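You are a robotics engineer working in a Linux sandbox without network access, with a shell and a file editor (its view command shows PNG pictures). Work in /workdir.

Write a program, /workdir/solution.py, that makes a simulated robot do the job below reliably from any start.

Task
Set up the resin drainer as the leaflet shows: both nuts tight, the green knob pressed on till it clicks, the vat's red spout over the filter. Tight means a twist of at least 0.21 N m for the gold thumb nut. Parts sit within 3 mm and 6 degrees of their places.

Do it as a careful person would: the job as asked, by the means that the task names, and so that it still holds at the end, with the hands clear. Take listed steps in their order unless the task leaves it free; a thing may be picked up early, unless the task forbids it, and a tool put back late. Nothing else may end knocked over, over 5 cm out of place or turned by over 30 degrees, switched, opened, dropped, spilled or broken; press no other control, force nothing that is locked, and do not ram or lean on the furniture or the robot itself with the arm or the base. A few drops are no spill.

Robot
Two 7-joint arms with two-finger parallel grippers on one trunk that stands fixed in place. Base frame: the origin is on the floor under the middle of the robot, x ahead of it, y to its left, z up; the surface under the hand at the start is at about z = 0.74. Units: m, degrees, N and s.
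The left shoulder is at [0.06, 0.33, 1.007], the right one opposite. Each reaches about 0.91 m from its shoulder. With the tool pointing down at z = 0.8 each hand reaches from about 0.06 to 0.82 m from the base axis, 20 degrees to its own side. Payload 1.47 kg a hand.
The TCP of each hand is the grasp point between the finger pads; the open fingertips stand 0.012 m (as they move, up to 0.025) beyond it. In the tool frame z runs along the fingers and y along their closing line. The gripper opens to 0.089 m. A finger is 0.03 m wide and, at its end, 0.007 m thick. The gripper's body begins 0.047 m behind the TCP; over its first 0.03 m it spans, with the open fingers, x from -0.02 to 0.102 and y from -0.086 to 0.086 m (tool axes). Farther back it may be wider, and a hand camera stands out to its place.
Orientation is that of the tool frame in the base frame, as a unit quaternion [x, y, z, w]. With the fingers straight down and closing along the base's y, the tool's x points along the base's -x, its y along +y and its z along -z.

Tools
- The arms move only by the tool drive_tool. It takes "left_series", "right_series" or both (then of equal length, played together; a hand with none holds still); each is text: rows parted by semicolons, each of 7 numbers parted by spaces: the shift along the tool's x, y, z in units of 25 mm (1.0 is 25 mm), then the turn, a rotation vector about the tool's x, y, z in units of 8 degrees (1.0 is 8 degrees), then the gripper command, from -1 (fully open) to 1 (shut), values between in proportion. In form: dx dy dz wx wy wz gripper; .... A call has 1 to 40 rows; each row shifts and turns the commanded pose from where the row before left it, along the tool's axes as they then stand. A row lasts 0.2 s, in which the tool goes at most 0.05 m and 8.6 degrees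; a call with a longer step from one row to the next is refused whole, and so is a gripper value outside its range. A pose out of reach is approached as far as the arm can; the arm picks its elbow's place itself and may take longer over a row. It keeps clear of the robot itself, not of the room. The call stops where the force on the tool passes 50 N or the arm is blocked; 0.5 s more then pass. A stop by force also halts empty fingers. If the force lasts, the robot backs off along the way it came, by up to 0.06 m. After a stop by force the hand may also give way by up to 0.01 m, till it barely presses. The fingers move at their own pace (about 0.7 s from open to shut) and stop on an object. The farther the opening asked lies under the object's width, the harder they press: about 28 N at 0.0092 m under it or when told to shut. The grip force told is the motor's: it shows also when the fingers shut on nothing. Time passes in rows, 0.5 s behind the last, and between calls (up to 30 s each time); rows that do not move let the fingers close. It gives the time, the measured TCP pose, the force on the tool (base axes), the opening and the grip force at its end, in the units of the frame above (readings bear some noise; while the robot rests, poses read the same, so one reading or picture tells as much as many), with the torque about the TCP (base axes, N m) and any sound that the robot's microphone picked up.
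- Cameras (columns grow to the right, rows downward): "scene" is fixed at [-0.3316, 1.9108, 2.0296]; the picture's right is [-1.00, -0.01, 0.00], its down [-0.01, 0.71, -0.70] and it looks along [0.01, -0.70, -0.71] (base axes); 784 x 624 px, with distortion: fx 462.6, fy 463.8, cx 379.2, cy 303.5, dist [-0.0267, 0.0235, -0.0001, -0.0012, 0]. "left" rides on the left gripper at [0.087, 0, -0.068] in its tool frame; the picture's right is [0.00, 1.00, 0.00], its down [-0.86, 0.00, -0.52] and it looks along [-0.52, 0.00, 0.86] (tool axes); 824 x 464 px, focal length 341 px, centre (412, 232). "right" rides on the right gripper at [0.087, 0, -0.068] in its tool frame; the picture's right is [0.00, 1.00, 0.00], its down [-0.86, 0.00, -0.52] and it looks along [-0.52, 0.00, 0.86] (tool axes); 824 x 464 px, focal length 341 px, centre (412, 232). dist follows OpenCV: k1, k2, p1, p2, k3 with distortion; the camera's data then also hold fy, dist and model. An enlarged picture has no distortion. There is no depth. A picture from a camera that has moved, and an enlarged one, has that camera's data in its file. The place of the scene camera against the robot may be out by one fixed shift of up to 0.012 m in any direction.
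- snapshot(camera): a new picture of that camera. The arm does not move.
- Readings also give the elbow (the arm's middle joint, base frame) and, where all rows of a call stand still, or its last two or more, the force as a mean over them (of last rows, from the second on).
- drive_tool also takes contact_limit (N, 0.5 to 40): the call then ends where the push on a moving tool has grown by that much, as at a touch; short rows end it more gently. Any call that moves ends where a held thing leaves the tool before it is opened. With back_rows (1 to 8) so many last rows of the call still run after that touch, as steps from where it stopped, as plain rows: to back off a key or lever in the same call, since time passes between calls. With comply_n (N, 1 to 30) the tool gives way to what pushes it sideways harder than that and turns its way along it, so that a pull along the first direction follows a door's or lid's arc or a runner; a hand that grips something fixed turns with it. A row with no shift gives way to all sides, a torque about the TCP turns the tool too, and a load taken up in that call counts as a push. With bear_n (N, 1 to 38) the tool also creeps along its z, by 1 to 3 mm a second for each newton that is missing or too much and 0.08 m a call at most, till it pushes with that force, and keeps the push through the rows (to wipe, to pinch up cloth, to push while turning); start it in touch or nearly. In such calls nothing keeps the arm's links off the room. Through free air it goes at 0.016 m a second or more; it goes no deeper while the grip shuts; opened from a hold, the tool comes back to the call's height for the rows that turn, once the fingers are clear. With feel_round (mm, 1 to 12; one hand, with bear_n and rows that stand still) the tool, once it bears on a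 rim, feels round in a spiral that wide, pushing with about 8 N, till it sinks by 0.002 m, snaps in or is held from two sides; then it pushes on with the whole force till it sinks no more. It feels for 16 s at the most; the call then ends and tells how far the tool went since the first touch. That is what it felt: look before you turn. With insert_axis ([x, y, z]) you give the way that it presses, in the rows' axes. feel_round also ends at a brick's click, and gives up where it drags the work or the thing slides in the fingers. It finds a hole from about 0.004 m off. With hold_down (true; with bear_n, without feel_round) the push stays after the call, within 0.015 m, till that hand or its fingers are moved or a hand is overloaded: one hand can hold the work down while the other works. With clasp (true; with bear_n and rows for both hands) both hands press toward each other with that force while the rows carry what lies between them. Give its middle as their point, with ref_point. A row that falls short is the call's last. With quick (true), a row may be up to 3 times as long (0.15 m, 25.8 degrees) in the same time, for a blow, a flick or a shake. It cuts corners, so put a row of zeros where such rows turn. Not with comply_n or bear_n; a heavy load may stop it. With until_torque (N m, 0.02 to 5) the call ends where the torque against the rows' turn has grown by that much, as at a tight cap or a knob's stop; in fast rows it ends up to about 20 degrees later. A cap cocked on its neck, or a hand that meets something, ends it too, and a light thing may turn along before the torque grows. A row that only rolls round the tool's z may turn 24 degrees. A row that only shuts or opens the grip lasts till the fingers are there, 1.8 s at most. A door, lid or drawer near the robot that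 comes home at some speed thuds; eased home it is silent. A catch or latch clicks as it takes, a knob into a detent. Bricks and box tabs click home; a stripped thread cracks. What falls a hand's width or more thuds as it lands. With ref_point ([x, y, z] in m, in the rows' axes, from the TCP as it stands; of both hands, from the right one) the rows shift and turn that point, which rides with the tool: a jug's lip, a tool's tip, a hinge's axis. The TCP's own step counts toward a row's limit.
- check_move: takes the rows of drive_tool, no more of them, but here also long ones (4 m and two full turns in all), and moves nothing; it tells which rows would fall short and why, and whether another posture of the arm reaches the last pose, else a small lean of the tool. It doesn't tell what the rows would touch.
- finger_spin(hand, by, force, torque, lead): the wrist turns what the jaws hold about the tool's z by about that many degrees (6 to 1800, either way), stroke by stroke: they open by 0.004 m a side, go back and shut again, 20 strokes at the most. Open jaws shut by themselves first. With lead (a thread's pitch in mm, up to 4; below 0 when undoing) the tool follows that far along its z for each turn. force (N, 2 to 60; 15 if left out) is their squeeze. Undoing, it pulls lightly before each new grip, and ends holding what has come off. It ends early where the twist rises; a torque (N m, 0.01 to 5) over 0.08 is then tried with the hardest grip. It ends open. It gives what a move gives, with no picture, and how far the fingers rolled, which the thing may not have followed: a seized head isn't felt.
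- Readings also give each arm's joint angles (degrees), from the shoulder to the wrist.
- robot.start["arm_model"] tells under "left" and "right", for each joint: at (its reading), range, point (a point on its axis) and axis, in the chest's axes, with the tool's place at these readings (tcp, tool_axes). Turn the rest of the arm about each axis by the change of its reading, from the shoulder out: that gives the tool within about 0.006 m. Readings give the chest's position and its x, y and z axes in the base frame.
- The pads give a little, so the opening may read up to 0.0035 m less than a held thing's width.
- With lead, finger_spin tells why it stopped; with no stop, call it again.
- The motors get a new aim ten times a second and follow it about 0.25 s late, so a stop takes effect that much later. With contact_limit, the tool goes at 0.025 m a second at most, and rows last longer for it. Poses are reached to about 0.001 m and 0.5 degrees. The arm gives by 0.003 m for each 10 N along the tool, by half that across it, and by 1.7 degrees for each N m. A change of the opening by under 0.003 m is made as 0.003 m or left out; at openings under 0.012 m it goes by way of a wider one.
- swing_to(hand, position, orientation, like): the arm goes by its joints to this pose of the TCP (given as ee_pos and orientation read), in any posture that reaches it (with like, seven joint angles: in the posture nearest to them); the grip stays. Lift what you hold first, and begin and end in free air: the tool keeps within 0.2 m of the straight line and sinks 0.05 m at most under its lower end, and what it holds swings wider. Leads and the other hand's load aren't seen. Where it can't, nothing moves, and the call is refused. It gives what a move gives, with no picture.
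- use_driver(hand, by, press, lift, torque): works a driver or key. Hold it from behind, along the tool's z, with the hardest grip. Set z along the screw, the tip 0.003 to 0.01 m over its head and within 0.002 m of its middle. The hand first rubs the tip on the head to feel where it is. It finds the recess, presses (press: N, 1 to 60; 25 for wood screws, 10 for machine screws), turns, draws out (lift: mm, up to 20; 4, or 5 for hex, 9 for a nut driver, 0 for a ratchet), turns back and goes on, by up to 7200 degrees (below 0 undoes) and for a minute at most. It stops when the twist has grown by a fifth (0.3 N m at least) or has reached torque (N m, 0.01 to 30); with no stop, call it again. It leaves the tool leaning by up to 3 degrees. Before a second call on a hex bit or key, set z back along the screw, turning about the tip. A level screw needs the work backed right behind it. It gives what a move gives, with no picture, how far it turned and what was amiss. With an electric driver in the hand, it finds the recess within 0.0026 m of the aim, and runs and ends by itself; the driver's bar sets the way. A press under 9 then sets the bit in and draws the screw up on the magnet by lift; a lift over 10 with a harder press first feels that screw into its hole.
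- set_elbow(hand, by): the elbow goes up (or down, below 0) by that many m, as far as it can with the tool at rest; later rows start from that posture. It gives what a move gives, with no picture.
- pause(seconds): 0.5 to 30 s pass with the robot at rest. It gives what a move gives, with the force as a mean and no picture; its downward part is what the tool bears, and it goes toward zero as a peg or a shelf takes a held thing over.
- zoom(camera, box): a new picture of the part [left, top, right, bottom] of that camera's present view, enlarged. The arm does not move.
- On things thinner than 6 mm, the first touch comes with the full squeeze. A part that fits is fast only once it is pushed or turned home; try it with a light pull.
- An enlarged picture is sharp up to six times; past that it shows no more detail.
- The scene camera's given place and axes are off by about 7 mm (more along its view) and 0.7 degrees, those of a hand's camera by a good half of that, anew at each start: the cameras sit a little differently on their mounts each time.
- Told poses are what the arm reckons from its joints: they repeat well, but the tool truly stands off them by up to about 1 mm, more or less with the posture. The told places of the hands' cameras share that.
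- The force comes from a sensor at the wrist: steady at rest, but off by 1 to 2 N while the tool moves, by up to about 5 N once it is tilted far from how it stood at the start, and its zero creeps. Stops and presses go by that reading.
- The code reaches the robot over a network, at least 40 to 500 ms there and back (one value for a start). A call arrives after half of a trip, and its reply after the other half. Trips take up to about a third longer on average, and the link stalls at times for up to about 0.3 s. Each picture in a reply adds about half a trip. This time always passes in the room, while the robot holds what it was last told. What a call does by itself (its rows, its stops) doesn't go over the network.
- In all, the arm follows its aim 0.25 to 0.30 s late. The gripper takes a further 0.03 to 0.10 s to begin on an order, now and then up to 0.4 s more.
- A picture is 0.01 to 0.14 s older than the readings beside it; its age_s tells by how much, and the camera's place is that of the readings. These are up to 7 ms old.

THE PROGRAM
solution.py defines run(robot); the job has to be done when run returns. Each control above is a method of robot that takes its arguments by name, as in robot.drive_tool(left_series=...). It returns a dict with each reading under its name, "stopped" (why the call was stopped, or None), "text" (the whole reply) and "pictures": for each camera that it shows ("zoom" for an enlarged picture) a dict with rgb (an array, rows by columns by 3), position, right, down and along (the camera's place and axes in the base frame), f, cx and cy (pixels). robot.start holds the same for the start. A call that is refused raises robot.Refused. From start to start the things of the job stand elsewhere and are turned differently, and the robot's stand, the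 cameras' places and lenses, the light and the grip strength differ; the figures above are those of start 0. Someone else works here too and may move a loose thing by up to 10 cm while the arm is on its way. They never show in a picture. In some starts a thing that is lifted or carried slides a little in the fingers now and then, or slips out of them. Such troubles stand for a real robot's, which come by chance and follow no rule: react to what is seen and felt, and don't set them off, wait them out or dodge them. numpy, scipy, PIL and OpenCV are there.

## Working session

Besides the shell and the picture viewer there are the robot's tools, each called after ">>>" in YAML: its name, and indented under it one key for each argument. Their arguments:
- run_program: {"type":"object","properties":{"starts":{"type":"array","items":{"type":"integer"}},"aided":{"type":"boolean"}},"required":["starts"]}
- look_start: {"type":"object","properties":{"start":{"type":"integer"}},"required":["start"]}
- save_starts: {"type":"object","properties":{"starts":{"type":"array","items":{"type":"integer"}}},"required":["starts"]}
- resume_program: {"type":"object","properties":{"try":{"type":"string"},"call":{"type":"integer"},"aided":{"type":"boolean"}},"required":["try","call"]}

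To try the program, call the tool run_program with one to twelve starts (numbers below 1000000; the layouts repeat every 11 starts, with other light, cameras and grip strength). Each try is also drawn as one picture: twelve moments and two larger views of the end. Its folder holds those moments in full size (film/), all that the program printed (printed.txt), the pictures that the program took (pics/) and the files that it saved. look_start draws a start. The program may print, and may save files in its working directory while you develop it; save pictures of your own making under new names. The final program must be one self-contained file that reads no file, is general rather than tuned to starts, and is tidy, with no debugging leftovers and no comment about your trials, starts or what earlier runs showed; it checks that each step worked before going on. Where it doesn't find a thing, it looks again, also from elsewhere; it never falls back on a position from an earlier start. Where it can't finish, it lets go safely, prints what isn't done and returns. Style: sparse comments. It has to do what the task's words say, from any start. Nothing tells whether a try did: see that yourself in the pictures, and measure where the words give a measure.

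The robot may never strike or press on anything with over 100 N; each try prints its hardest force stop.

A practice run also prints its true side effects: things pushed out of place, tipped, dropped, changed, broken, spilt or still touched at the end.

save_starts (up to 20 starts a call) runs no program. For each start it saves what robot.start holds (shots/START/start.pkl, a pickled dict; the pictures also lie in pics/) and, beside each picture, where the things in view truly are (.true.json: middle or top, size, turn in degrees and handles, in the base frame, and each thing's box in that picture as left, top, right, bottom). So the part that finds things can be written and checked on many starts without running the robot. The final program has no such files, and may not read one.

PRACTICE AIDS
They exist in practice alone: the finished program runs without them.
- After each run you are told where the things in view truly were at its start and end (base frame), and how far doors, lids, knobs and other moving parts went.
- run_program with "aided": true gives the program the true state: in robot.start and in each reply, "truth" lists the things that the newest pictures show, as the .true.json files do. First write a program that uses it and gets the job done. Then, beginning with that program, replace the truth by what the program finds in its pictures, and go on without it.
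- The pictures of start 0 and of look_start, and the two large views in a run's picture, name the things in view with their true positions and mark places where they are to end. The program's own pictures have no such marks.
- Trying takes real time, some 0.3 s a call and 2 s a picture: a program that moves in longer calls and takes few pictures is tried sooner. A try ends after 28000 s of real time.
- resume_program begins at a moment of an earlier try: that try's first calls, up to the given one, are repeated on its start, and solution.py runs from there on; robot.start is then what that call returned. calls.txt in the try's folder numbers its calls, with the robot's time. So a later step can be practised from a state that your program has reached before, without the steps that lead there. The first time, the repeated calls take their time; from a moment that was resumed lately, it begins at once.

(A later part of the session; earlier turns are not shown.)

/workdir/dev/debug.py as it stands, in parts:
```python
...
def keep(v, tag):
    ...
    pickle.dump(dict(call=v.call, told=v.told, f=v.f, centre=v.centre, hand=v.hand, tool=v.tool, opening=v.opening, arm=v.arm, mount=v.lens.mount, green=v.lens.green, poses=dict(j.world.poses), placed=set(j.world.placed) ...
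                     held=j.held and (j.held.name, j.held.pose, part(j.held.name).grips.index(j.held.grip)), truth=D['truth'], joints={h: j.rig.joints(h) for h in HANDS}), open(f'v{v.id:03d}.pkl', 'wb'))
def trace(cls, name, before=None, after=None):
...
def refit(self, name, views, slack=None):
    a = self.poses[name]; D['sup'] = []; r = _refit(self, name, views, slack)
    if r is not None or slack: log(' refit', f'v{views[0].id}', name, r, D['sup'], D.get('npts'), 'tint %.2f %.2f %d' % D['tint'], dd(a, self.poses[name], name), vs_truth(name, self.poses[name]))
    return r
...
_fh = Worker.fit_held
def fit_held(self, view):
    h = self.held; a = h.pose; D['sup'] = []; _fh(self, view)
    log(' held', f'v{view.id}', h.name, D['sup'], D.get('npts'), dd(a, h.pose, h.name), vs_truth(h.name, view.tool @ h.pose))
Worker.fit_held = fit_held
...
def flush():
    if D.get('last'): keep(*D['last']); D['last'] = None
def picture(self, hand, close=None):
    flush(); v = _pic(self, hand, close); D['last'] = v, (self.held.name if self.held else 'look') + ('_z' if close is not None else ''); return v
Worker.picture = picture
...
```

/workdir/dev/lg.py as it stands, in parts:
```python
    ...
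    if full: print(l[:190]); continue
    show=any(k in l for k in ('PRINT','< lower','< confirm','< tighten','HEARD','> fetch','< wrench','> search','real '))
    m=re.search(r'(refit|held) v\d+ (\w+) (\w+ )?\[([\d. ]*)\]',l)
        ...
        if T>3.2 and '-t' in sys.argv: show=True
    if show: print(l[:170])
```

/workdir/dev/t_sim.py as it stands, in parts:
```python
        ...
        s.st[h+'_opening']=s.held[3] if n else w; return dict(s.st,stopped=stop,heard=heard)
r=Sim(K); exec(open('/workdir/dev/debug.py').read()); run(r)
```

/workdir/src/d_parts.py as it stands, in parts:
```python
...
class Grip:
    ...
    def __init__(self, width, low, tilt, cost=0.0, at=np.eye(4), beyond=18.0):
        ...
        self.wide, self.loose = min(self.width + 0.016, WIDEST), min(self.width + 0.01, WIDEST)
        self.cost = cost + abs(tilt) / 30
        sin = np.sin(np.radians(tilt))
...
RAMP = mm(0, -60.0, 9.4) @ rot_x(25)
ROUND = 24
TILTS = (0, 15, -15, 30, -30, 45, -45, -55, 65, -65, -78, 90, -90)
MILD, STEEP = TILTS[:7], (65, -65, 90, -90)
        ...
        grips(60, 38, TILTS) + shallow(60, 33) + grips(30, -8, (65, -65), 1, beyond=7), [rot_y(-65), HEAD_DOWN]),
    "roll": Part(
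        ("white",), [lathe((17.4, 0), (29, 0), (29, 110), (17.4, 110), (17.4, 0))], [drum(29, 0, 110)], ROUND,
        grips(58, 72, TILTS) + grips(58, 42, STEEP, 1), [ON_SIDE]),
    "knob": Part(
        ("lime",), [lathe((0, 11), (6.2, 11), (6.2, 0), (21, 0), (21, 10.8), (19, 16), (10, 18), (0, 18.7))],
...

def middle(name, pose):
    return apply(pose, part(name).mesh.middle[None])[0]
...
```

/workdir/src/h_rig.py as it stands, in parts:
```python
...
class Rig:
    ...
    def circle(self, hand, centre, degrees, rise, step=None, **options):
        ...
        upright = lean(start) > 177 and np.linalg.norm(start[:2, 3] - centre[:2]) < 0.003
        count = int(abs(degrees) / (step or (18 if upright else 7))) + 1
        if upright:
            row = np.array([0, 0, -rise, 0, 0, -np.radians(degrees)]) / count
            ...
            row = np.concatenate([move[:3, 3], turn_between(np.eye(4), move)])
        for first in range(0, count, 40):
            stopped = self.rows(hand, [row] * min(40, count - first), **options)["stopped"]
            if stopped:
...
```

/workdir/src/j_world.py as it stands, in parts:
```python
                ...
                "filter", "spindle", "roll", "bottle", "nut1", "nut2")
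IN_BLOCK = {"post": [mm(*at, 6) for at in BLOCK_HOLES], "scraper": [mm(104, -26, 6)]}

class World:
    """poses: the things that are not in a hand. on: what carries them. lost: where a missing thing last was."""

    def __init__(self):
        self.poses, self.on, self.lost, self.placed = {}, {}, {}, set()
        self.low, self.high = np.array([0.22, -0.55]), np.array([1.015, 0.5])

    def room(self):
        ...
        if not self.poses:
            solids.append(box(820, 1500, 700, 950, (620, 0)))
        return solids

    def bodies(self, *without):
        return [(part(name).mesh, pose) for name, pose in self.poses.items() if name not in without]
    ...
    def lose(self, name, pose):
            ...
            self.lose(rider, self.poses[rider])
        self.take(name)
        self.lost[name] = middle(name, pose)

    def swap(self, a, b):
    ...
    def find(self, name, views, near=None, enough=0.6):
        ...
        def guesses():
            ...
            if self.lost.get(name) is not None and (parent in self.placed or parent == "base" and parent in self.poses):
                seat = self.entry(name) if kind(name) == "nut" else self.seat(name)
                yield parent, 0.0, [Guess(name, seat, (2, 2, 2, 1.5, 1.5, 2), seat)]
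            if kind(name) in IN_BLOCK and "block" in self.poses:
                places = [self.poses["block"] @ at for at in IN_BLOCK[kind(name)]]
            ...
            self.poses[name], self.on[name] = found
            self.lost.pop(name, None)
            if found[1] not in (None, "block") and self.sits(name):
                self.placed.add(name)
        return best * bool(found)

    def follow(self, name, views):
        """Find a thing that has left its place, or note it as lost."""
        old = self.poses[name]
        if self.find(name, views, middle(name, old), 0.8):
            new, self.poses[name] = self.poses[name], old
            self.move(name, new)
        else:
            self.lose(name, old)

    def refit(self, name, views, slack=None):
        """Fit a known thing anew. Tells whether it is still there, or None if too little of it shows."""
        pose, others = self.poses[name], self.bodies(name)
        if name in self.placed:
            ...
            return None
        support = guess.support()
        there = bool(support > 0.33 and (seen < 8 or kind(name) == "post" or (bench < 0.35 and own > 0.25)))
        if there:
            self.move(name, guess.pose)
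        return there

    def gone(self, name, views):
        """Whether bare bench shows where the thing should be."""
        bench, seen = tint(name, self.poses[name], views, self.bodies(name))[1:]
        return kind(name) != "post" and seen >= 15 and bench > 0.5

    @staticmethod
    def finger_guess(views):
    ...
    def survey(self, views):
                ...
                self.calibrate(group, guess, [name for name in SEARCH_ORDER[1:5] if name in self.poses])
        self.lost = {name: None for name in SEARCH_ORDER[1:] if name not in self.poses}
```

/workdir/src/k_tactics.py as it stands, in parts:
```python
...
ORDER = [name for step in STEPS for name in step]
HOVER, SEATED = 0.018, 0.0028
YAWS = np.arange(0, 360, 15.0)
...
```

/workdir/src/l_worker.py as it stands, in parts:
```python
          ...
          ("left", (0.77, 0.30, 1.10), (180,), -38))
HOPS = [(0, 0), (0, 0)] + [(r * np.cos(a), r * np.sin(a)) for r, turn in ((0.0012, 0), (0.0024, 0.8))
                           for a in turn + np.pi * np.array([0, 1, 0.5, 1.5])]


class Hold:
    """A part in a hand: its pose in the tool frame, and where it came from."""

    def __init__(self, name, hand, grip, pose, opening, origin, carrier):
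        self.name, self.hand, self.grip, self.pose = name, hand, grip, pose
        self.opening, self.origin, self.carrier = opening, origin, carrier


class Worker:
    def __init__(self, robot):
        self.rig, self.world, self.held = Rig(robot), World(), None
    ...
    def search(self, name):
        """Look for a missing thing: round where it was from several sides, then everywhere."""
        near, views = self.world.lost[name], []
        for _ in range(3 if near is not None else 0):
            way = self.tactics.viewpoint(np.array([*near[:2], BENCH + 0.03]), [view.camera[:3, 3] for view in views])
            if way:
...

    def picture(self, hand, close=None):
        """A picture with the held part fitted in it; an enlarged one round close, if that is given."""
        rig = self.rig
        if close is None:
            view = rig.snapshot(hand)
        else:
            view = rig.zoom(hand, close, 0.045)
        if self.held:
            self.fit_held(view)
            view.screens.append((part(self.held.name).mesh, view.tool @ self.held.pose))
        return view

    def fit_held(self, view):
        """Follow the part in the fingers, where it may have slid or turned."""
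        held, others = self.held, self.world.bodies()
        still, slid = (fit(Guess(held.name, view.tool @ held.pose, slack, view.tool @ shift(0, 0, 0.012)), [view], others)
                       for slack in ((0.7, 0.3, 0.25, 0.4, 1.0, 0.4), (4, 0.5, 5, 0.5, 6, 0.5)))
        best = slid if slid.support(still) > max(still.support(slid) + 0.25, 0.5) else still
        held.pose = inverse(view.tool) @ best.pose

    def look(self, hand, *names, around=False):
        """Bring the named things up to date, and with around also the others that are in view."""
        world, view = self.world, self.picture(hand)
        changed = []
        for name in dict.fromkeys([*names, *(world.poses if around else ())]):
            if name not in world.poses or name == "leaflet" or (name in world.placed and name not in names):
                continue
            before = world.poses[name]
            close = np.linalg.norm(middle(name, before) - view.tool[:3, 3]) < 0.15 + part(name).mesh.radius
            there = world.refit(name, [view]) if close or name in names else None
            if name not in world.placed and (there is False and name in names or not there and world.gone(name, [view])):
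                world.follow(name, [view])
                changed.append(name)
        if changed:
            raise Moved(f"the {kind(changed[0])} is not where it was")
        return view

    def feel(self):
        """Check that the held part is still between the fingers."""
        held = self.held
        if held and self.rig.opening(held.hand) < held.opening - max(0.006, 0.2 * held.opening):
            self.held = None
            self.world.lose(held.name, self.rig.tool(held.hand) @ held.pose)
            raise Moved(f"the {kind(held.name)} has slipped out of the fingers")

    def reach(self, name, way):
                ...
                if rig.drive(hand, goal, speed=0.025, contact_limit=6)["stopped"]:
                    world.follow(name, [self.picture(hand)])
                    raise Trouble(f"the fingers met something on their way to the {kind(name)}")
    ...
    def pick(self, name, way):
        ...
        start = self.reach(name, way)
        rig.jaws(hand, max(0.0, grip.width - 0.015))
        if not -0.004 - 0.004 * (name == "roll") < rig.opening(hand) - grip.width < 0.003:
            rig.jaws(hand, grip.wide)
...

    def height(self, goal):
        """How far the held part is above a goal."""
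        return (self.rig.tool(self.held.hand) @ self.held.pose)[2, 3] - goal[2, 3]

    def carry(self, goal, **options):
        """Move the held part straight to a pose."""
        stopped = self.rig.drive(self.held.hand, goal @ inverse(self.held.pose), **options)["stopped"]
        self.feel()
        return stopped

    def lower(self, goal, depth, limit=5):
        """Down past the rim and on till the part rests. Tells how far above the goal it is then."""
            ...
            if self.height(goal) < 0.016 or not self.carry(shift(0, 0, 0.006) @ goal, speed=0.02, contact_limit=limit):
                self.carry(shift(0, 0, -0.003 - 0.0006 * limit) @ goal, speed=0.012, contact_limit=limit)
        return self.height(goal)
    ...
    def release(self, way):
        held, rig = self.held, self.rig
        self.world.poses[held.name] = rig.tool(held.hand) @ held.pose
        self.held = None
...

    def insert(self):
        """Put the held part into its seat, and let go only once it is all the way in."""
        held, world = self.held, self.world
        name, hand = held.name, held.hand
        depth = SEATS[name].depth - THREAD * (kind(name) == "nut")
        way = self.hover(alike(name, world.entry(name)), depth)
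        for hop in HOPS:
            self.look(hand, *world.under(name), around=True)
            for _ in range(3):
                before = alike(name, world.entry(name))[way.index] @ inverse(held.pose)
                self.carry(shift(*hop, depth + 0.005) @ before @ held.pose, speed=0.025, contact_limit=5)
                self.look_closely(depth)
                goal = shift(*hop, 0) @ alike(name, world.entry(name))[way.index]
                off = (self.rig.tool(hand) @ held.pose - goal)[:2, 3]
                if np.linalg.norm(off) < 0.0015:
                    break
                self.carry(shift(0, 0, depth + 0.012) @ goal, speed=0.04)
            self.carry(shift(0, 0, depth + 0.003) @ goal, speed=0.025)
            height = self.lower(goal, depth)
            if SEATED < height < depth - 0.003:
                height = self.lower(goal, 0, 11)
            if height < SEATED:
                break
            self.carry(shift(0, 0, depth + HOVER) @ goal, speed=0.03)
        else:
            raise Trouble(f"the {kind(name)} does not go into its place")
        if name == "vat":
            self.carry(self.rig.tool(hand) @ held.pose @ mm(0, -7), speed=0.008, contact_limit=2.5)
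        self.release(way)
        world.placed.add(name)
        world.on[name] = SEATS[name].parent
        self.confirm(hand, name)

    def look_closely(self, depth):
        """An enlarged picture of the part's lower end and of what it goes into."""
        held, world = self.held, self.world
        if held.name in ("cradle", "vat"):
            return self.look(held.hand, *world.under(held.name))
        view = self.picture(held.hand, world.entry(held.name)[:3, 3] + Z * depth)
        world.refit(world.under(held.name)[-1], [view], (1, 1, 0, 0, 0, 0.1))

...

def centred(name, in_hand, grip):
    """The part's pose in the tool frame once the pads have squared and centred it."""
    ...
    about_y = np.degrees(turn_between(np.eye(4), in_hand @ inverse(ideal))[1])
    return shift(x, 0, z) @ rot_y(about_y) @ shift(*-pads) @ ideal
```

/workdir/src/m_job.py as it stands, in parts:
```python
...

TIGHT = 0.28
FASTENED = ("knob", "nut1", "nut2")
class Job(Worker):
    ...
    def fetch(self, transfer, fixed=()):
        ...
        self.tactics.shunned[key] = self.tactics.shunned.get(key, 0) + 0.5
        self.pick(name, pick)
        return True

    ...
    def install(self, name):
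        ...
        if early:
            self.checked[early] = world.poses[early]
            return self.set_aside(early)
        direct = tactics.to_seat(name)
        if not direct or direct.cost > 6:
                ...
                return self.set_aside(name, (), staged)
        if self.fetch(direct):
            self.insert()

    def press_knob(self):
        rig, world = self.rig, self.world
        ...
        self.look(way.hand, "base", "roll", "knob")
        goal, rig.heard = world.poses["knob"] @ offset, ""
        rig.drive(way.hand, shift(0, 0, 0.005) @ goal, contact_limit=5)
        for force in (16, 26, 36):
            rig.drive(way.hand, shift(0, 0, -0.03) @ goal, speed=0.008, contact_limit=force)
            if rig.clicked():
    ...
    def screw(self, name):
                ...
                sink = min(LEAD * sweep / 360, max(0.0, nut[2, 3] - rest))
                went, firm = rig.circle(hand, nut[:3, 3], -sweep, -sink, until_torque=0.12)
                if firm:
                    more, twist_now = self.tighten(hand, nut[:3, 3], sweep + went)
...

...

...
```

```bash
cd /workdir && cat > /tmp/e1.py <<'EOF'
exec(open('/workdir/dev/ed.py').read())
# parts
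sub('d', "self.cost = cost + abs(tilt) / 30", "self.cost = cost + abs(tilt) / 30 + max(tilt, 0) / 90")
sub('d', '''    "roll": Part(
        ("white",), [lathe((17.4, 0), (29, 0), (29, 110), (17.4, 110), (17.4, 0))], [drum(29, 0, 110)], ROUND,
        grips(58, 72, TILTS) + grips(58, 42, STEEP, 1), [ON_SIDE]),
''', '''    "roll": Part(
        ("white",), [TUBE], [drum(29, 0, 110)], ROUND, grips(58, 72, TILTS) + grips(58, 42, STEEP, 1), [ON_SIDE]),
    "pinched roll": Part(("white",), [TUBE * [1, 0.93, 1]], [drum(29, 0, 110)], ROUND),
''')
sub('d', "ROUND = 24\n", "TUBE = lathe((17.4, 0), (28.8, 0), (28.8, 110), (17.4, 110), (17.4, 0))\nROUND = 24\n")
# world
sub('j', '''    """poses: the things that are not in a hand. on: what carries them. lost: where a missing thing last was."""

    def __init__(self):
        self.poses, self.on, self.lost, self.placed = {}, {}, {}, set()
''', '''    """poses: the things that are not in a hand. on: what carries them. lost: where a missing thing last was."""

    def __init__(self):
        self.poses, self.on, self.lost, self.placed, self.fallen = {}, {}, {}, set(), set()
''')
sub('j', '''            solids.append(box(820, 1500, 700, 950, (620, 0)))
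        return solids
''', '''            solids.append(box(820, 1500, 700, 950, (620, 0)))
        return solids + [(pose @ at, size) for name, pose in self.lost.items()
                         if pose is not None and name not in self.fallen for at, size in part(name).solids]
''')
sub('j', '''        self.take(name)
        self.lost[name] = middle(name, pose)
''', '''        self.take(name)
        self.lost[name] = pose
''')
sub('j', '''            self.lost.pop(name, None)
''', '''            self.lost.pop(name, None)
            self.fallen.discard(name)
''')
sub('j', '''    def follow(self, name, views):
        """Find a thing that has left its place, or note it as lost."""
        old = self.poses[name]
        if self.find(name, views, middle(name, old), 0.8):
            new, self.poses[name] = self.poses[name], old
            self.move(name, new)
        else:
            self.lose(name, old)

    def refit(self, name, views, slack=None):
        """Fit a known thing anew. Tells whether it is still there, or None if too little of it shows."""
''', '''    def follow(self, name, views, keep=False):
        """Find a thing anew that may have left its place. Tells whether it has; with keep, only if it is seen elsewhere."""
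        old, carrier = self.poses[name], self.on.get(name)
        if self.find(name, views, middle(name, old), 0.8):
            new, self.poses[name] = self.poses[name], old
            moved = not alike_within(name, old, new, 0.006)
            self.move(name, new if moved else old)
            return moved
        if keep:
            self.poses[name], self.on[name] = old, carrier
        else:
            self.lose(name, old)
        return not keep

    def refit(self, name, views, slack=None):
        """Fit a known thing anew. Tells how well it fits: 0 if it is not there, None if too little of it shows."""
''')
sub('j', '''        support = guess.support()
        there = bool(support > 0.33 and (seen < 8 or kind(name) == "post" or (bench < 0.35 and own > 0.25)))
        if there:
            self.move(name, guess.pose)
        return there

    def gone(self, name, views):
        """Whether bare bench shows where the thing should be."""
        bench, seen = tint(name, self.poses[name], views, self.bodies(name))[1:]
        return kind(name) != "post" and seen >= 15 and bench > 0.5
''', '''        support = guess.support()
        coloured = seen < 8 or kind(name) == "post" or (bench < 0.35 and (own > 0.25 or support > 0.7))
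        if support < 0.33 or not coloured:
            return 0.0
        self.move(name, guess.pose)
        return support

    def gone(self, name, views):
        """Whether bare bench, or nothing of its bright colour, shows where the thing should be."""
        own, bench, seen = tint(name, self.poses[name], views, self.bodies(name))
        return seen >= 15 and (own < 0.1 if name in BRIGHT else kind(name) != "post" and bench > 0.5)
''')
sub('j', '''IN_BLOCK =''', '''BRIGHT = ("cap", "scraper", "funnel", "filter", "knob", "cradle")
IN_BLOCK =''')
sub('j', '''        self.lost = {name: None for name in SEARCH_ORDER[1:] if name not in self.poses}
''', '''        self.lost = {name: None for name in SEARCH_ORDER[1:] if name not in self.poses}
        for name in self.loose():
            if lean(self.poses[name]) > 10:
                self.lose(name, self.poses[name])
''')
sub('d', '''def middle(name, pose):''', '''def alike_within(name, a, b, distance):
    """Whether two poses of the thing differ by less than distance at every point."""
    skin = part(name).skin
    return np.linalg.norm(apply(alike(name, a), skin) - apply(b, skin), axis=2).max(1).min() < distance


def middle(name, pose):''')

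# worker
sub('l', '''HOPS = [(0, 0), (0, 0)] + [(r * np.cos(a), r * np.sin(a)) for r, turn in ((0.0012, 0), (0.0024, 0.8))
                           for a in turn + np.pi * np.array([0, 1, 0.5, 1.5])]


class Hold:
    """A part in a hand: its pose in the tool frame, and where it came from."""

    def __init__(self, name, hand, grip, pose, opening, origin, carrier):
        self.name, self.hand, self.grip, self.pose = name, hand, grip, pose
        self.opening, self.origin, self.carrier = opening, origin, carrier
''', '''

class Hold:
    """A part in a hand: its pose in the tool frame as gripped and as last seen, and where it came from."""

    def __init__(self, name, hand, grip, pose, opening, origin, carrier):
        self.name, self.hand, self.grip, self.gripped, self.pose = name, hand, grip, pose, pose
        self.opening, self.origin, self.carrier = opening, origin, carrier
        self.shape = "pinched roll" if name == "roll" else name
''')
sub('l', '''        near, views = self.world.lost[name], []
        for _ in range(3 if near is not None else 0):
''', '''        last, views = self.world.lost[name], []
        for _ in range(3 if last is not None else 0):
            near = middle(name, last)
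''')
a=open('/workdir/src/l_worker.py').read()
i=a.index('    def picture(self'); j=a.index('    def feel(self')
a=a[:i]+'''    def picture(self, hand, close=None):
        """A picture, and an enlarged one round close if that is given, with the held part fitted in them."""
        views = [self.rig.snapshot(hand)]
        if close is not None:
            views.append(self.rig.zoom(hand, close, 0.045))
        if self.held:
            self.fit_held(views)
            for view in views:
                view.screens.append((part(self.held.name).mesh, view.tool @ self.held.pose))
        return views

    def fit_held(self, views):
        """Follow the part in the fingers, where it may have slid or turned."""
        held, others, tool = self.held, self.world.bodies(), views[0].tool
        pads = tool @ shift(0, 0, 0.012)
        still = fit(Guess(held.shape, tool @ held.gripped, (0.7, 0.3, 0.25, 0.4, 1.0, 0.4), pads), views, others)
        slid = fit(Guess(held.shape, still.pose, (4, 0.5, 5, 1.0, 6, 0.5), pads), views, others)
        if slid.support(still) > max(0.55, still.support(slid) + 0.3) and slid.support() > still.support() + 0.08:
            still, held.gripped = slid, inverse(tool) @ slid.pose
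        held.pose = inverse(tool) @ still.pose

    def look(self, hand, *names, around=False, close=None):
        """Bring the named things up to date, and with around also check the others that are in view."""
        world, views = self.world, self.picture(hand, close)
        changed = []
        for name in dict.fromkeys([*names, *(world.poses if around else ())]):
            if name not in world.poses or name == "leaflet":
                continue
            near = np.linalg.norm(middle(name, world.poses[name]) - views[0].tool[:3, 3]) < 0.15 + part(name).mesh.radius
            support = world.refit(name, views) if name in names or near and name not in world.placed else None
            if not support and world.gone(name, views):
                doubt = 2
            elif name in names and name not in world.placed and support is not None:
                doubt = 2 if not support else 1 if support < 0.55 else 0
            else:
                doubt = 0
            if doubt and name in world.placed:
                world.lose(name, world.poses[name])
                changed.append(name)
            elif doubt and world.follow(name, views, keep=doubt < 2):
                changed.append(name)
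        if changed:
            raise Moved(f"the {kind(changed[0])} is not where it was")
        return views

'''+a[j:]
a=a.replace('''            self.world.lose(held.name, self.rig.tool(held.hand) @ held.pose)
''','''            self.world.lose(held.name, self.rig.tool(held.hand) @ held.pose)
            self.world.fallen.add(held.name)
''').replace('[self.picture(hand)]','self.picture(hand)')
a=a.replace('''        rig.jaws(hand, max(0.0, grip.width - 0.015))
        if not -0.004 - 0.004 * (name == "roll") < rig.opening(hand) - grip.width < 0.003:''','''        soft = name == "roll"
        rig.jaws(hand, max(0.0, grip.width - (0.009 if soft else 0.015)))
        if not (-0.007 if soft else -0.004) < rig.opening(hand) - grip.width < 0.003:''')
a=a.replace("def lower(self, goal, depth, limit=5):","def lower(self, goal, depth, limit=4):").replace("shift(0, 0, -0.003 - 0.0006 * limit)","shift(0, 0, -0.005 - 0.0006 * limit)")
i=a.index('    def insert(self')
a=a[:i]+'''    def insert(self):
        """Put the held part into its seat, and let go only once it is all the way in."""
        held, world, misses = self.held, self.world, []
        name, hand = held.name, held.hand
        depth = SEATS[name].depth - THREAD * (kind(name) == "nut")
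        way = self.hover(alike(name, world.entry(name)), depth)
        for _ in range(6):
            goal = self.aim(way.index, depth)
            if self.feel_in(goal, depth, misses):
                break
            self.carry(shift(0, 0, depth + HOVER - self.height(goal)) @ self.rig.tool(hand) @ held.pose, speed=0.03)
        else:
            raise Trouble(f"the {kind(name)} does not go into its place")
        if name == "vat":
            self.carry(self.rig.tool(hand) @ held.pose @ mm(0, -7), speed=0.008, contact_limit=2.5)
        self.release(way)
        world.poses[name] = alike(name, world.entry(name))[way.index]
        world.placed.add(name)
        world.on[name] = SEATS[name].parent
        self.confirm(hand, name)

    def aim(self, index, depth):
        """Come down to just over the seat, picture by picture. Tells the pose to lower the part to."""
        held, world = self.held, self.world
        name, under = held.name, world.under(held.name)

        def goal():
            return alike(name, world.entry(name))[index]

        def close():
            return None if name in ("cradle", "vat") else goal()[:3, 3] + Z * depth

        if kind(name) in ("roll", "knob", "nut", "cradle"):
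            self.carry(shift(0, 0, depth + 0.04) @ goal(), speed=0.06, contact_limit=8)
        self.look(held.hand, *under, around=True, close=close() if kind(name) in ("roll", "knob", "nut") else None)
        for _ in range(3):
            self.carry(shift(0, 0, depth + 0.007) @ goal(), speed=0.025, contact_limit=4)
            views = self.picture(held.hand, close())
            for below in under[-2:] if name == "cradle" else under[-1:]:
                world.refit(below, views, (0.7, 0.7, 0, 0, 0, 0.1))
            if np.linalg.norm((self.rig.tool(held.hand) @ held.pose - goal())[:2, 3]) < 0.003:
                break
            self.carry(shift(0, 0, depth + HOVER) @ goal(), speed=0.04)
        return goal()

    def feel_in(self, goal, depth, misses):
        """Touch down at one likely place after another till the part goes in. Tells whether it did."""
        held, height = self.held, depth
        # One end of the cradle is kept higher, so that its holes find their studs one at a time.
        tipped = mm(-92) @ rot_y(-1.7) @ mm(92) if held.name == "cradle" else np.eye(4)
        for _ in range(14):
            seen = (goal @ inverse(held.pose) @ held.gripped)[:2, 3]
            aim = shift(*next_try([at[:2] - seen for at in misses if abs(at[2] - height) < 0.003]), 0) @ goal
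            here = self.rig.tool(held.hand) @ held.pose
            up = shift(0, 0, max(0.0, height + 0.002 - self.height(goal))) @ here
            self.carry(up, shift(0, 0, up[2, 3] - aim[2, 3]) @ aim @ tipped, speed=0.02)
            height = self.lower(aim, depth, tipped=tipped)
            if 0.002 < height < 0.6 * depth:
                height = self.lower(aim, 0, 9)
            if height < min(0.5 * depth, 0.009):
                return True
            misses.append(np.append((self.rig.tool(held.hand) @ held.gripped)[:2, 3], height))
        return False

    def confirm(self, hand, name):
        """See that a part which was let go sits where it belongs."""
        world = self.world
        views = self.look(hand, *world.under(name), around=True)
        if not (world.refit(name, views, (2, 2, 2, 1.5, 1.5, 2)) or 0) > 0.5 or not world.sits(name):
            world.lose(name, world.poses[name])
            raise Moved(f"the {kind(name)} is not seen to sit right")


def next_try(misses):
    """The likeliest place of a seat's mouth, round where it is seen, given the places where it is not."""
    spots = np.mgrid[-20:21, -20:21].reshape(2, -1).T * 0.00025
    odds = 1 / (1 + (spots ** 2).sum(1) / 0.0025 ** 2) ** 2
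    for miss in misses:
        odds *= 1 - 0.9 * np.exp(-((spots - miss) ** 2).sum(1) / 0.00085 ** 2)
    return spots[odds.argmax()]


'''+a[a.index('def centred('):]
open('/workdir/src/l_worker.py','w').write(a)
EOF
python3 /tmp/e1.py
```

```text
(no output)
```

```bash
cd /workdir && cat > /tmp/e2.py <<'EOF'
exec(open('/workdir/dev/ed.py').read())
sub('l','''    def carry(self, goal, **options):
        """Move the held part straight to a pose."""
        stopped = self.rig.drive(self.held.hand, goal @ inverse(self.held.pose), **options)["stopped"]
''','''    def carry(self, *goals, **options):
        """Move the held part straight through the poses."""
        stopped = self.rig.drive(self.held.hand, *(goals @ inverse(self.held.pose)), **options)["stopped"]
''')
sub('l','''    def height(self, goal):
        """How far the held part is above a goal."""
        return (self.rig.tool(self.held.hand) @ self.held.pose)[2, 3] - goal[2, 3]
''','''    def here(self):
        return self.rig.tool(self.held.hand) @ self.held.pose

    def height(self, goal):
        """How far the held part is above a goal."""
        return self.here()[2, 3] - goal[2, 3]
''')
sub('l','''        for _ in range(6):
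            goal = self.aim(way.index, depth)
            if self.feel_in(goal, depth, misses):
                break
            self.carry(shift(0, 0, depth + HOVER - self.height(goal)) @ self.rig.tool(hand) @ held.pose, speed=0.03)
        else:
            raise Trouble(f"the {kind(name)} does not go into its place")
        if name == "vat":
            self.carry(self.rig.tool(hand) @ held.pose @ mm(0, -7), speed=0.008, contact_limit=2.5)
        self.release(way)
        world.poses[name] = alike(name, world.entry(name))[way.index]
''','''        for _ in range(6):
            goal = self.aim(way.index, depth) @ (TIPPED if name == "cradle" else np.eye(4))
            if self.feel_in(goal, depth, misses):
                break
            self.carry(shift(0, 0, depth + HOVER - self.height(goal)) @ self.here(), speed=0.03)
        else:
            raise Trouble(f"the {kind(name)} does not go into its place")
        if name in ("cradle", "vat"):
            self.carry(self.here() @ (mm(0, -7) if name == "vat" else inverse(TIPPED)), speed=0.008, contact_limit=2.5)
        self.release(way)
        world.poses[name] = world.entry(name) if kind(name) == "nut" else alike(name, world.seat(name))[way.index]
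''')
sub('l','''        # One end of the cradle is kept higher, so that its holes find their studs one at a time.
        tipped = mm(-92) @ rot_y(-1.7) @ mm(92) if held.name == "cradle" else np.eye(4)
''','')
sub('l','''            here = self.rig.tool(held.hand) @ held.pose
            up = shift(0, 0, max(0.0, height + 0.002 - self.height(goal))) @ here
            self.carry(up, shift(0, 0, up[2, 3] - aim[2, 3]) @ aim @ tipped, speed=0.02)
            height = self.lower(aim, depth, tipped=tipped)
''','''            clear = max(self.height(goal), height + 0.002)
            self.carry(shift(0, 0, clear - self.height(goal)) @ self.here(), shift(0, 0, clear) @ aim,
                       speed=0.02, contact_limit=6)
            height = self.lower(aim, min(depth, clear))
''')
sub('l',"np.linalg.norm((self.rig.tool(held.hand) @ held.pose - goal())[:2, 3])","np.linalg.norm((self.here() - goal())[:2, 3])")
sub('l','''

class Hold:''','''# The cradle goes down with one end higher, so that its holes find their studs one at a time.
TIPPED = mm(-92) @ rot_y(-1.7) @ mm(92)


class Hold:''')
sub('l',"@ shift(*-pads) @ ideal","@ shift(*-pads) @ inverse(grip.pose)")
sub('l',"self.world.poses[held.name] = rig.tool(held.hand) @ held.pose","self.world.poses[held.name] = self.here()")
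sub('l','''            self.held = None
            self.world.lose(held.name, self.rig.tool(held.hand) @ held.pose)
            self.world.fallen.add(held.name)
''','''            self.world.lose(held.name, self.here())
            self.world.fallen.add(held.name)
            self.held = None
''')
sub('k',"HOVER, SEATED = 0.018, 0.0028","HOVER = 0.018")
EOF
python3 /tmp/e2.py && cat > dev/t_held.py <<'EOF'
exec(open('/workdir/dev/load.py').read())
import copy, collections
np.set_printoptions(precision=1)
rng=np.random.default_rng(1)
def moved(v,tool):
    w=copy.copy(v); c=tool@inverse(v.tool); w.told=c@v.told; w.tool=tool; w.screens=[(m,c@p) for m,p in v.screens]; w.arm=v.arm[:0]; return w
R=collections.defaultdict(lambda: dict(n=0,false=[],err=[],rec=[]))
only=[a for a in sys.argv[1:] if a[0].isalpha()]
for run in [a for a in sys.argv[1:] if a[0].isdigit()]:
    ref=None
    for k,d in rmeta(run).items():
        if not d['held']: ref=None; continue
        n,p,g=d['held']
        if only and kind(n) not in only: continue
        if ref is None or ref[0]!=n:
            grip=part(n).grips[g]; al=alike(n,p); p0=al[np.argmax([np.trace((a@grip.pose)[:3,:3]) for a in al])]
            t=true_of(d,n,d['tool'][:3,3]); c0=t and apply(inverse(d['tool']),np.array([t['centre']]))[0]
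            ref=(n,p0,c0); cnt=0; full=None
            if t is None or np.linalg.norm(middle(n,p0)-c0)>0.003: ref=(n,None,None)
        if ref[1] is None: continue
        t=true_of(d,n,d['tool'][:3,3])
        if t and np.linalg.norm(apply(inverse(d['tool']),np.array([t['centre']]))[0]-ref[2])>0.002: continue
        cnt+=1
        if cnt>5: continue
        v=rview(run,k)
        if not v.zoomed: full=v; views=[v]
        elif full is None: continue
        else: views=[moved(full,v.tool),v]
        if n=='roll': PARTS['pinched roll']=Part(("white",), [TUBE * [1, v.opening/0.0575, 1]], [drum(29, 0, 110)], ROUND)
        w=Worker.__new__(Worker); w.world=World(); w.world.poses=d['poses'] if not v.zoomed else {}
        def go(start):
            w.held=h=Hold(n,v.hand,grip,start,v.opening,None,None); w.fit_held(views)
            e=(v.tool@h.pose-v.tool@ref[1])[:3,3]*1000
            return e,h.gripped is not start
        r=R[kind(n)]; r['n']+=1
        e,s=go(ref[1]); r['err'].append(np.linalg.norm(e))
        if s: r['false'].append((run,k,e.round(1).tolist()))
        for i in range(3):
            pads=shift(0,0,0.012); down=inverse(v.tool)[:3,2]*[1,0,1]
            sl=shift(*down*rng.uniform(0.002,0.008))@pads@shift(rng.normal(0,.001),0,0)@rot_y(rng.normal(0,5)*(i>0))@inverse(pads)
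            e,s=go(sl@ref[1]); e0=(v.tool@sl@ref[1]-v.tool@ref[1])[:3,3]*1000; r['rec'].append(np.linalg.norm(e))
            if '-v' in sys.argv and np.linalg.norm(e)>2.5: print(run,k,n,grip.tilt,'was',e0,'left',e,s)
for n,r in R.items():
    print(f"{n:8s} n {r['n']:3d} err {np.percentile(r['err'],[50,90,100])} slid-left {np.percentile(r['rec'],[50,75,90,100])} >2.5: {np.mean(np.array(r['rec'])>2.5):.2f} false {r['false']}")
EOF
export OMP_NUM_THREADS=1; time python3 dev/t_held.py 013_0 013_4 013_7 013_9
```

```text
funnel   n  12 err [0.3 2.1 2.4] slid-left [0.7 2.7 3.9 6.1] >2.5: 0.33 false []
post     n  30 err [1.2 3.  5.6] slid-left [ 5.   7.1  8.2 21.5] >2.5: 0.83 false []
cap      n   9 err [0.3 0.5 0.6] slid-left [1.4 2.1 3.  5.5] >2.5: 0.19 false []
scraper  n  18 err [1.  2.2 2.5] slid-left [ 3.2  4.7  6.6 12.4] >2.5: 0.70 false []
bottle   n  10 err [0.4 1.1 1.2] slid-left [ 2.7  6.4  9.4 17.7] >2.5: 0.57 false []
spindle  n  16 err [0.5 1.  1.2] slid-left [ 1.1  2.9  4.9 19.6] >2.5: 0.27 false []
roll     n  13 err [2.4 2.8 2.9] slid-left [3.4 3.8 5.5 8.1] >2.5: 0.77 false []
filter   n  12 err [0.4 0.9 1.1] slid-left [0.6 1.  1.8 4.6] >2.5: 0.06 false []
knob     n  18 err [1.3 1.9 2.1] slid-left [ 3.1  3.7  7.1 10.1] >2.5: 0.56 false []
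cradle   n  17 err [1.1 1.6 1.8] slid-left [1.3 1.6 2.1 8. ] >2.5: 0.10 false []
nut      n  27 err [0.6 1.1 1.5] slid-left [1.5 3.2 4.8 8.1] >2.5: 0.35 false []
vat      n  12 err [0.8 1.6 2. ] slid-left [1.  1.5 1.9 2.2] >2.5: 0.00 false []
real	0m44.894s
user	0m41.563s
sys	0m0.705s
```

```bash
cd /workdir && cat > /tmp/e3.py <<'EOF'
exec(open('/workdir/dev/ed.py').read())
sub('m','''            self.checked[early] = world.poses[early]
            return self.set_aside(early)
''','''            return self.set_aside(early)
''')
sub('m','''        if self.fetch(direct):
            self.insert()
''','''        if self.fetch(direct):
            self.rig.heard = ""
            self.insert()
''')
sub('m','''        goal, rig.heard = world.poses["knob"] @ offset, ""
        rig.drive(way.hand, shift(0, 0, 0.005) @ goal, contact_limit=5)
        for force in (16, 26, 36):
''','''        goal = world.poses["knob"] @ offset
        rig.drive(way.hand, shift(0, 0, 0.005) @ goal, contact_limit=5)
        for force in (16, 26, 34, 40):
''')
a=open('/workdir/src/m_job.py').read()
i=a.index("                went, firm = rig.circle(");j=a.index("    def step(self)")
a=a[:i]+'''                went, firm = rig.circle(hand, nut[:3, 3], -sweep, -sink, until_torque=0.12)
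                rig.jaws(hand, grip.loose)
                if firm:
                    more, twist_now = self.tighten(hand, grip, nut[:3, 3], sweep + went)
                    went += more
                    if twist_now >= TIGHT:
                        self.fast.add(name)
                        break
                turned -= went
                rig.circle(hand, nut[:3, 3], -went, 0.0)
                world.poses[name] = shift(0, 0, sink * went / sweep) @ nut
                self.look(hand, "cradle", name)
            else:
                raise Trouble("the nut does not get tight")
        finally:
            rig.jaws(hand, grip.loose)
            rig.drive(hand, way.go.poses(rig.tool(hand), 1), speed=0.06)
        world.poses[name] = world.seat(name)
        self.confirm(hand, name)

    def tighten(self, hand, grip, centre, room):
        """Turn on in small steps. Tells the turn, and the twist: what the reading falls by as the jaws open."""
        rig, went = self.rig, 0.0
        zero = reading = rig.twist_about(hand, centre)
        rig.jaws(hand, grip.width - 0.015)
        while reading - zero < TIGHT + 0.035 and room + went > 2 and went > -60:
            went += rig.circle(hand, centre, -min(room + went, 3 if reading - zero > 0.1 else 7), 0.0, step=2)[0]
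            reading = rig.twist_about(hand, centre)
        rig.jaws(hand, grip.loose)
        return went, reading - rig.twist_about(hand, centre)

'''+a[j:]
a=a.replace("TIGHT = 0.28","TIGHT = 0.25")
a=a.replace('''                mishaps[name] = mishaps.get(name, 0) + 0.5
''','''                mishaps[name] = mishaps.get(name, 0) + 0.3
''').replace("if mishaps[name] > 10:","if mishaps[name] > 12:")
open('/workdir/src/m_job.py','w').write(a)
sub('h','''        count = int(abs(degrees) / (step or (18 if upright else 7))) + 1
''','''        count = int(abs(degrees) / (step or (7 if not upright else 13 if options else 22))) + 1
        batch = 10 if options and not upright else 40
''')
sub('h','''        for first in range(0, count, 40):
            stopped = self.rows(hand, [row] * min(40, count - first), **options)["stopped"]''','''        for first in range(0, count, batch):
            stopped = self.rows(hand, [row] * min(batch, count - first), **options)["stopped"]''')
# debug
a=open('/workdir/dev/debug.py').read()
a=a.replace('''def fit_held(self, view):
    h = self.held; a = h.pose; D['sup'] = []; _fh(self, view)
    log(' held', f'v{view.id}', h.name, D['sup'],''','''def fit_held(self, views):
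    h = self.held; a = h.pose; g = h.gripped; D['sup'] = []; _fh(self, views); view = views[0]
    log(' held', f'v{view.id}', h.name, D['sup'], 'SLID' * (g is not h.gripped),''')
a=a.replace('''    if D.get('last'): keep(*D['last']); D['last'] = None''','''    for x in D.get('last') or (): keep(*x)
    D['last'] = None''')
a=a.replace('''D['last'] = v, (self.held.name if self.held else 'look') + ('_z' if close is not None else ''); return v''','''D['last'] = [(x, (self.held.name if self.held else 'look') + '_z' * i) for i, x in enumerate(v)]; return v''')
a=a.replace("log(' refit', f'v{views[0].id}', name, r, D['sup'],","log(' refit', f'v{views[0].id}', name, bool(r) if r is not None else r, D['sup'],")
a=a.replace("held=j.held and (j.held.name, j.held.pose, part(j.held.name).grips.index(j.held.grip))","held=j.held and (j.held.name, j.held.pose, part(j.held.name).grips.index(j.held.grip)), gripped=j.held and j.held.gripped")
a+='''
_gone = World.gone
def gone(self, name, views):
    r = _gone(self, name, views)
    if r or (name in BRIGHT and D['tint'][2] >= 15 and D['tint'][0] < 0.4): log(' GONE' if r else ' faint', f'v{views[0].id}', name, 'tint %.2f %.2f %d' % D['tint'])
    return r
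World.gone = gone
_search = Rig.snapshot
def snapshot(self, hand):
    v = _search(self, hand); j = D['job']
    if j.world.lost and j.world.poses: keep(v, 'search')
    return v
Rig.snapshot = snapshot
'''
open('/workdir/dev/debug.py','w').write(a)
a=open('/workdir/dev/lg.py').read()
a=a.replace("'> search','real ')","'> search','real ','GONE','faint','SLID','< find')").replace("    if show:","    if '< find' in l and t<40 and '-f' not in sys.argv: show=False\n    if show:")
open('/workdir/dev/lg.py','w').write(a)
EOF
python3 /tmp/e3.py; sed -n 85,135p src/m_job.py; cat dev/t_sim.py
```

```text
        if "knob" not in self.fast:
            raise Trouble("the knob has not clicked")
        self.confirm(way.hand, "knob")

    def screw(self, name):
        """Run a nut down stroke by stroke, then tighten it while reading the twist."""
        rig, world = self.rig, self.world
        way, sweep = self.tactics.wrench(name)
        if not way:
            raise Trouble("the nut can't be turned from any side")
        hand, grip = way.hand, way.grip
        world.poses[name] = shift(*world.poses[name][:3, 3])
        way.pose = shift(*(world.poses[name] - world.seat(name))[:3, 3]) @ way.pose
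        offset = inverse(world.poses[name]) @ way.pose
        self.reach(name, way)
        try:
            turned = 0.0
            while turned < 4000:
                nut, rest = world.poses[name], world.seat(name)[2, 3]
                rig.drive(hand, nut @ offset, speed=0.02)
                rig.jaws(hand, grip.width - 0.015)
                if abs(rig.opening(hand) - grip.width) > 0.003:
                    raise Trouble("the fingers did not close properly on the nut")
                sink = min(LEAD * sweep / 360, max(0.0, nut[2, 3] - rest))
                went, firm = rig.circle(hand, nut[:3, 3], -sweep, -sink, until_torque=0.12)
                rig.jaws(hand, grip.loose)
                if firm:
                    more, twist_now = self.tighten(hand, grip, nut[:3, 3], sweep + went)
                    went += more
                    if twist_now >= TIGHT:
                        self.fast.add(name)
                        break
                turned -= went
                rig.circle(hand, nut[:3, 3], -went, 0.0)
                world.poses[name] = shift(0, 0, sink * went / sweep) @ nut
                self.look(hand, "cradle", name)
            else:
                raise Trouble("the nut does not get tight")
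        finally:
            rig.jaws(hand, grip.loose)
            rig.drive(hand, way.go.poses(rig.tool(hand), 1), speed=0.06)
        world.poses[name] = world.seat(name)
        self.confirm(hand, name)

    def tighten(self, hand, grip, centre, room):
        """Turn on in small steps. Tells the turn, and the twist: what the reading falls by as the jaws open."""
        rig, went = self.rig, 0.0
        zero = reading = rig.twist_about(hand, centre)
        rig.jaws(hand, grip.width - 0.015)
        while reading - zero < TIGHT + 0.035 and room + went > 2 and went > -60:
            went += rig.circle(hand, centre, -min(room + went, 3 if reading - zero > 0.1 else 7), 0.0, step=2)[0]
# crude stand-in robot (kinematics + flat renderer) to exercise code paths:  t_sim.py LAYOUT [event ...]  event = drop:part[:rest] | move:part | slide:part
exec(open('/workdir/dev/fake.py').read())
import os,shutil
K=int(sys.argv[1]); EV=[e.split(':') for e in sys.argv[2:]]; out=f'/tmp/sim{K}'; shutil.rmtree(out,ignore_errors=True); os.makedirs(out); os.chdir(out)
COL=dict(base=(75,72,78),block=(200,160,115),scraper=(235,110,40),cap=(220,60,55),spindle=(180,135,90),bottle=(50,32,22),funnel=(50,110,220),roll=(225,220,215),knob=(110,200,50),filter=(235,110,165),post=(150,140,125),cradle=(215,170,30),nut=(200,140,45),vat=(40,38,40),leaflet=(225,222,215))
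class Sim(FakeRobot):
    def __init__(s,k):
        s.start=start(k); s.st={a:b for a,b in s.start.items() if a!='pictures'}; r=Rig(s); s.chain=r.chain; s.rng=np.random.default_rng(k)
        s.P=pickle.load(open(f'/tmp/w{k}.pkl','rb'))[0]; s.held=None; s.turn={}; s.cams={}
        for h in HANDS:
            p=s.start['pictures'][h]; s.cams[h]=inverse(r.tool(h))@frame(p['position'],np.column_stack([p['right'],p['down'],p['along']])); s.set(h,r.joints(h))
        s.start=dict(s.st,pictures={h:s.render(h) for h in HANDS})
    def T(s,h): return s.chain[h].tool(np.array(s.st[h+'_joint angles']))
    def set(s,h,q):
        T=s.chain[h].tool(q); s.st.update({h+'_joint angles':q.tolist(),h+'_ee_pos':T[:3,3].tolist(),h+'_orientation':Rotation.from_matrix(T[:3,:3]).as_quat().tolist()})
        if s.held and s.held[0]==h: s.P[s.held[1]]=T@s.held[2]
    def render(s,h,box=(0,0,824,464)):
        C=s.T(h)@s.cams[h]; k=824/(box[2]-box[0]); f=341*k; c=np.array([412-box[0],232-box[1]])*k; W,H=824,464
        u,v=np.meshgrid((np.arange(W)+.5-c[0])/f,(np.arange(H)+.5-c[1])/f); ray=np.stack([u,v,u*0+1],-1)@C[:3,:3].T
        zb=np.where(ray[...,2]<-.01,(BENCH-C[2,3])/ray[...,2],9).astype('f4'); p=C[:3,3]+ray*zb[...,None]
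        im=np.where(((p[...,0]>.21)&(p[...,0]<1.005)&(p[...,1]>-.66)&(p[...,1]<.8))[...,None],[100,135,108],[120,100,75]).astype('f4')
        B=[(part(n).mesh,P,COL[kind(n)]) for n,P in s.P.items()]+[(finger_mesh(s.st[h+'_opening']),s.T(h),(25,25,25))]
        if 'vat' in s.P: B.append((Mesh(brick(28.2,13,14,18.1,(0,-76.6))),s.P['vat'],(220,50,40)))
        for m,P,col in B:
            L=inverse(C)@P; t=apply(L,m.triangles.reshape(-1,3)).reshape(-1,3,3); n=m.normals@L[:3,:3].T; sh=.78+.22*(m.normals@P[:3,:3].T@unit(np.array([.5,.3,.8])))
            ok=(t[:,:,2].min(1)>.01)&((n*t[:,0]).sum(1)<0); uv=t[...,:2]/np.maximum(t[...,2:],1e-3)*f+c-.5
            ok&=(uv.max(1)>0).all(1)&(uv.min(1)<[W,H]).all(1)
            for i in np.flatnonzero(ok):
                x0,y0=np.maximum(np.floor(uv[i].min(0)),0).astype(int); x1,y1=np.minimum(np.ceil(uv[i].max(0))+1,[W,H]).astype(int)
                M=np.column_stack([uv[i],np.ones(3)])
                if abs(np.linalg.det(M))<1e-4: continue
                M=np.linalg.inv(M); w=np.arange(x0,x1)[None,:,None]*M[0]+np.arange(y0,y1)[:,None,None]*M[1]+M[2]; z=1/np.maximum(w@(1/t[i,:,2]),1e-6)
                hit=(w.min(2)>=-1e-6)&(z<zb[y0:y1,x0:x1]); zb[y0:y1,x0:x1][hit]=z[hit]; im[y0:y1,x0:x1][hit]=np.array(col)*sh[i]
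        im=np.clip(cv2.GaussianBlur(im,(0,0),.7)+s.rng.normal(0,1.2,im.shape),0,255).astype('u1')
        return dict(rgb=im,position=C[:3,3],right=C[:3,0],down=C[:3,1],along=C[:3,2],f=f,cx=c[0],cy=c[1])
    def snapshot(s,camera): return dict(s.st,stopped=None,pictures={camera:s.render(camera)})
    def zoom(s,camera,box): return dict(s.st,stopped=None,pictures={'zoom':s.render(camera,box)})
    def free(s,n,near,rest):
        for _ in range(500):
            P=shift(*near[:2]+s.rng.uniform(-.08,.08,2),BENCH)@rot_z(s.rng.uniform(0,360))@part(n).rests[rest]
            if min(Obstacle(part(o).solids,Q).gaps(skin_balls(n,P)[None])[0] for o,Q in s.P.items() if o!=n)>.015: return P
        return s.free(n,near+s.rng.uniform(-.1,.1,3),rest)
    def swing_to(s,hand,position,orientation,like):
        s.set(hand,np.array(like)); s.st['clock']+=3
        for e in list(EV):
            if e[0]=='drop' and s.held and kind(s.held[1])==e[1]: n=s.held[1]; s.held=None; s.P[n]=s.free(n,s.P[n][:3,3],int(e[2]) if e[2:] else 0); s.st[hand+'_opening']=s.ask; EV.remove(e)
            if e[0]=='slide' and s.held and kind(s.held[1])==e[1]: s.held[2]=mm(1,0,4)@rot_y(4)@s.held[2]; s.set(hand,np.array(like)); EV.remove(e)
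            if e[0]=='move' and not s.held and e[1] in s.P and np.linalg.norm(s.P[e[1]][:3,3]-position)<.16: s.P[e[1]]=s.free(e[1],s.P[e[1]][:3,3],0); EV.remove(e)
        return dict(s.st,stopped=None)
    def floor(s,n,P):
        w=World(); w.poses=s.P
        for m in [m for m in SEATS if kind(m)==kind(n)]:
            S=w.seat(m)
            if np.linalg.norm((P-S)[:2,3])<.01: return S[2,3]+(THREAD*(kind(n)=='nut')+.0015*(n=='vat') if np.linalg.norm((P-S)[:2,3])<.002+.004*(n=='vat') else SEATS[m].depth)
        return P[2,3]-apply(P,part(n).mesh.points)[:,2].min()+BENCH
    def drive_tool(s,**k):
        h='left' if 'left_series' in k else 'right'; rows=np.array([r.split() for r in k[h+'_series'].split(';')],float); assert len(rows)<=40
        q=np.array(s.st[h+'_joint angles']); T=s.T(h); stop=heard=None; mz=0; n=s.held and s.held[0]==h and s.held[1]
        for r in rows:
            v=np.r_[r[:3]*.025,np.radians(r[3:6]*8)]; roll=abs(r[3:5]).max()<1e-4 and abs(r[5])>0
            assert np.linalg.norm(v[:3])<=.05 and np.linalg.norm(r[3:6])*8<=(24 if roll else 8.6)
            N=T@twist(v)
            if n and 'contact_limit' in k and N[2,3]<T[2,3]:
                P=N@s.held[2]; fl=s.floor(n,P)
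                if P[2,3]<fl: N=shift(0,0,min(fl-P[2,3],T[2,3]-N[2,3]))@N; stop='touch'
            if not n and k.get('contact_limit',0)>15: heard='snap'*(k['contact_limit']>20); N=T; stop='touch'
            if roll: q[6]+=r[5]*8*s.chain[h].sign[6]
            q=s.chain[h].follow(q[None],N[None])[0][0]
            if n and kind(n)=='nut' and 'until_torque' in k: s.turn[n]=s.turn.get(n,0)+np.linalg.norm(r[3:6])*8; stop='torque' if s.turn[n]>2200 else None
            T=N; s.st['clock']+=.2; s.set(h,q)
            if stop: break
        if n and s.turn.get(n,0)>2200 and not stop and abs(rows[0,3:6]).max()>0: mz=s.st[h+'_moment'][2]+.1
        s.st[h+'_moment']=[0,0,mz]; s.ask=w=(1-rows[-1,6])/2*WIDEST; s.st['clock']+=1
        if n and w>s.held[3]: s.held=n=None
        elif not s.held and w<s.st[h+'_opening']-.003:
            for m,P in s.P.items():
                p=apply(inverse(T)@P,part(m).mesh.scatter(4000)[0]); p=p[(abs(p[:,0])<.015)&(p[:,2]<.024)&(p[:,2]>-.02)&(abs(p[:,1])<s.st[h+'_opening']/2)]
                if len(p)>3 and np.ptp(p[:,1])>w: s.held=[h,m,shift(0,-(p[:,1].max()+p[:,1].min())/2,0)@inverse(T)@P,np.ptp(p[:,1])]; n=m; s.set(h,q)
        s.st[h+'_opening']=s.held[3] if n else w; return dict(s.st,stopped=stop,heard=heard)
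r=Sim(K); exec(open('/workdir/dev/debug.py').read()); run(r)
```

```bash
cd /workdir && cat > /tmp/e4.py <<'EOF'
exec(open('/workdir/dev/ed.py').read())
sub('m',"3 if reading - zero > 0.1 else 7","7 if went and reading - zero < 0.1 else 3")
sub('m',"        self.fast &= world.placed\n","")
sub('m',"        self.pick(name, pick)\n","        self.fast.discard(name)\n        self.pick(name, pick)\n")
sub('j','''                seat = self.entry(name) if kind(name) == "nut" else self.seat(name)
                yield parent, 0.0, [Guess(name, seat, (2, 2, 2, 1.5, 1.5, 2), seat)]
''','''                seats = shift(0, 0, np.linspace(0, THREAD, 3 if kind(name) == "nut" else 1)) @ self.seat(name)
                yield parent, 0.0, [Guess(name, seat, (2, 2, 2, 1.5, 1.5, 2), seat) for seat in seats]
''')
a=open('/workdir/dev/t_sim.py').read()
a=a.replace("mz=s.st[h+'_moment'][2]+.1","mz=s.st[h+'_moment'][2]+.1\n        if n and kind(n)=='nut' and abs(rows[0,:6]).max()==0 and rows[0,6]>0.5: mz=s.st[h+'_moment'][2]")
open('/workdir/dev/t_sim.py','w').write(a)
EOF
python3 /tmp/e4.py; export OMP_NUM_THREADS=1; ls /tmp/w*.pkl | wc -l; (timeout 550 python3 dev/t_sim.py 1 drop:filter:1 move:roll > /tmp/o1.txt 2>&1 &) ; timeout 550 python3 dev/t_sim.py 4 slide:spindle drop:nut move:base; cat /tmp/o1.txt
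```

```text
11
35 there is no free route for the right arm
53 the post is nowhere to be seen; trying again
80 the post is nowhere to be seen; trying again
119 the post is nowhere to be seen; trying again
146 the post is nowhere to be seen; trying again
218 the scraper is nowhere to be seen; trying again
224 there is no free route for the right arm
242 the scraper is nowhere to be seen; trying again
254 there is no free route for the right arm
272 the scraper is nowhere to be seen; trying again
278 there is no free route for the right arm
296 the scraper is nowhere to be seen; trying again
329 the scraper is nowhere to be seen; trying again
356 the scraper is nowhere to be seen; trying again
383 the scraper is nowhere to be seen; trying again
416 the scraper is nowhere to be seen; trying again
419 Not done: cap, scraper, bottle, spindle, funnel, roll, filter, knob, post1, post2, cradle, nut1, nut2, vat
```

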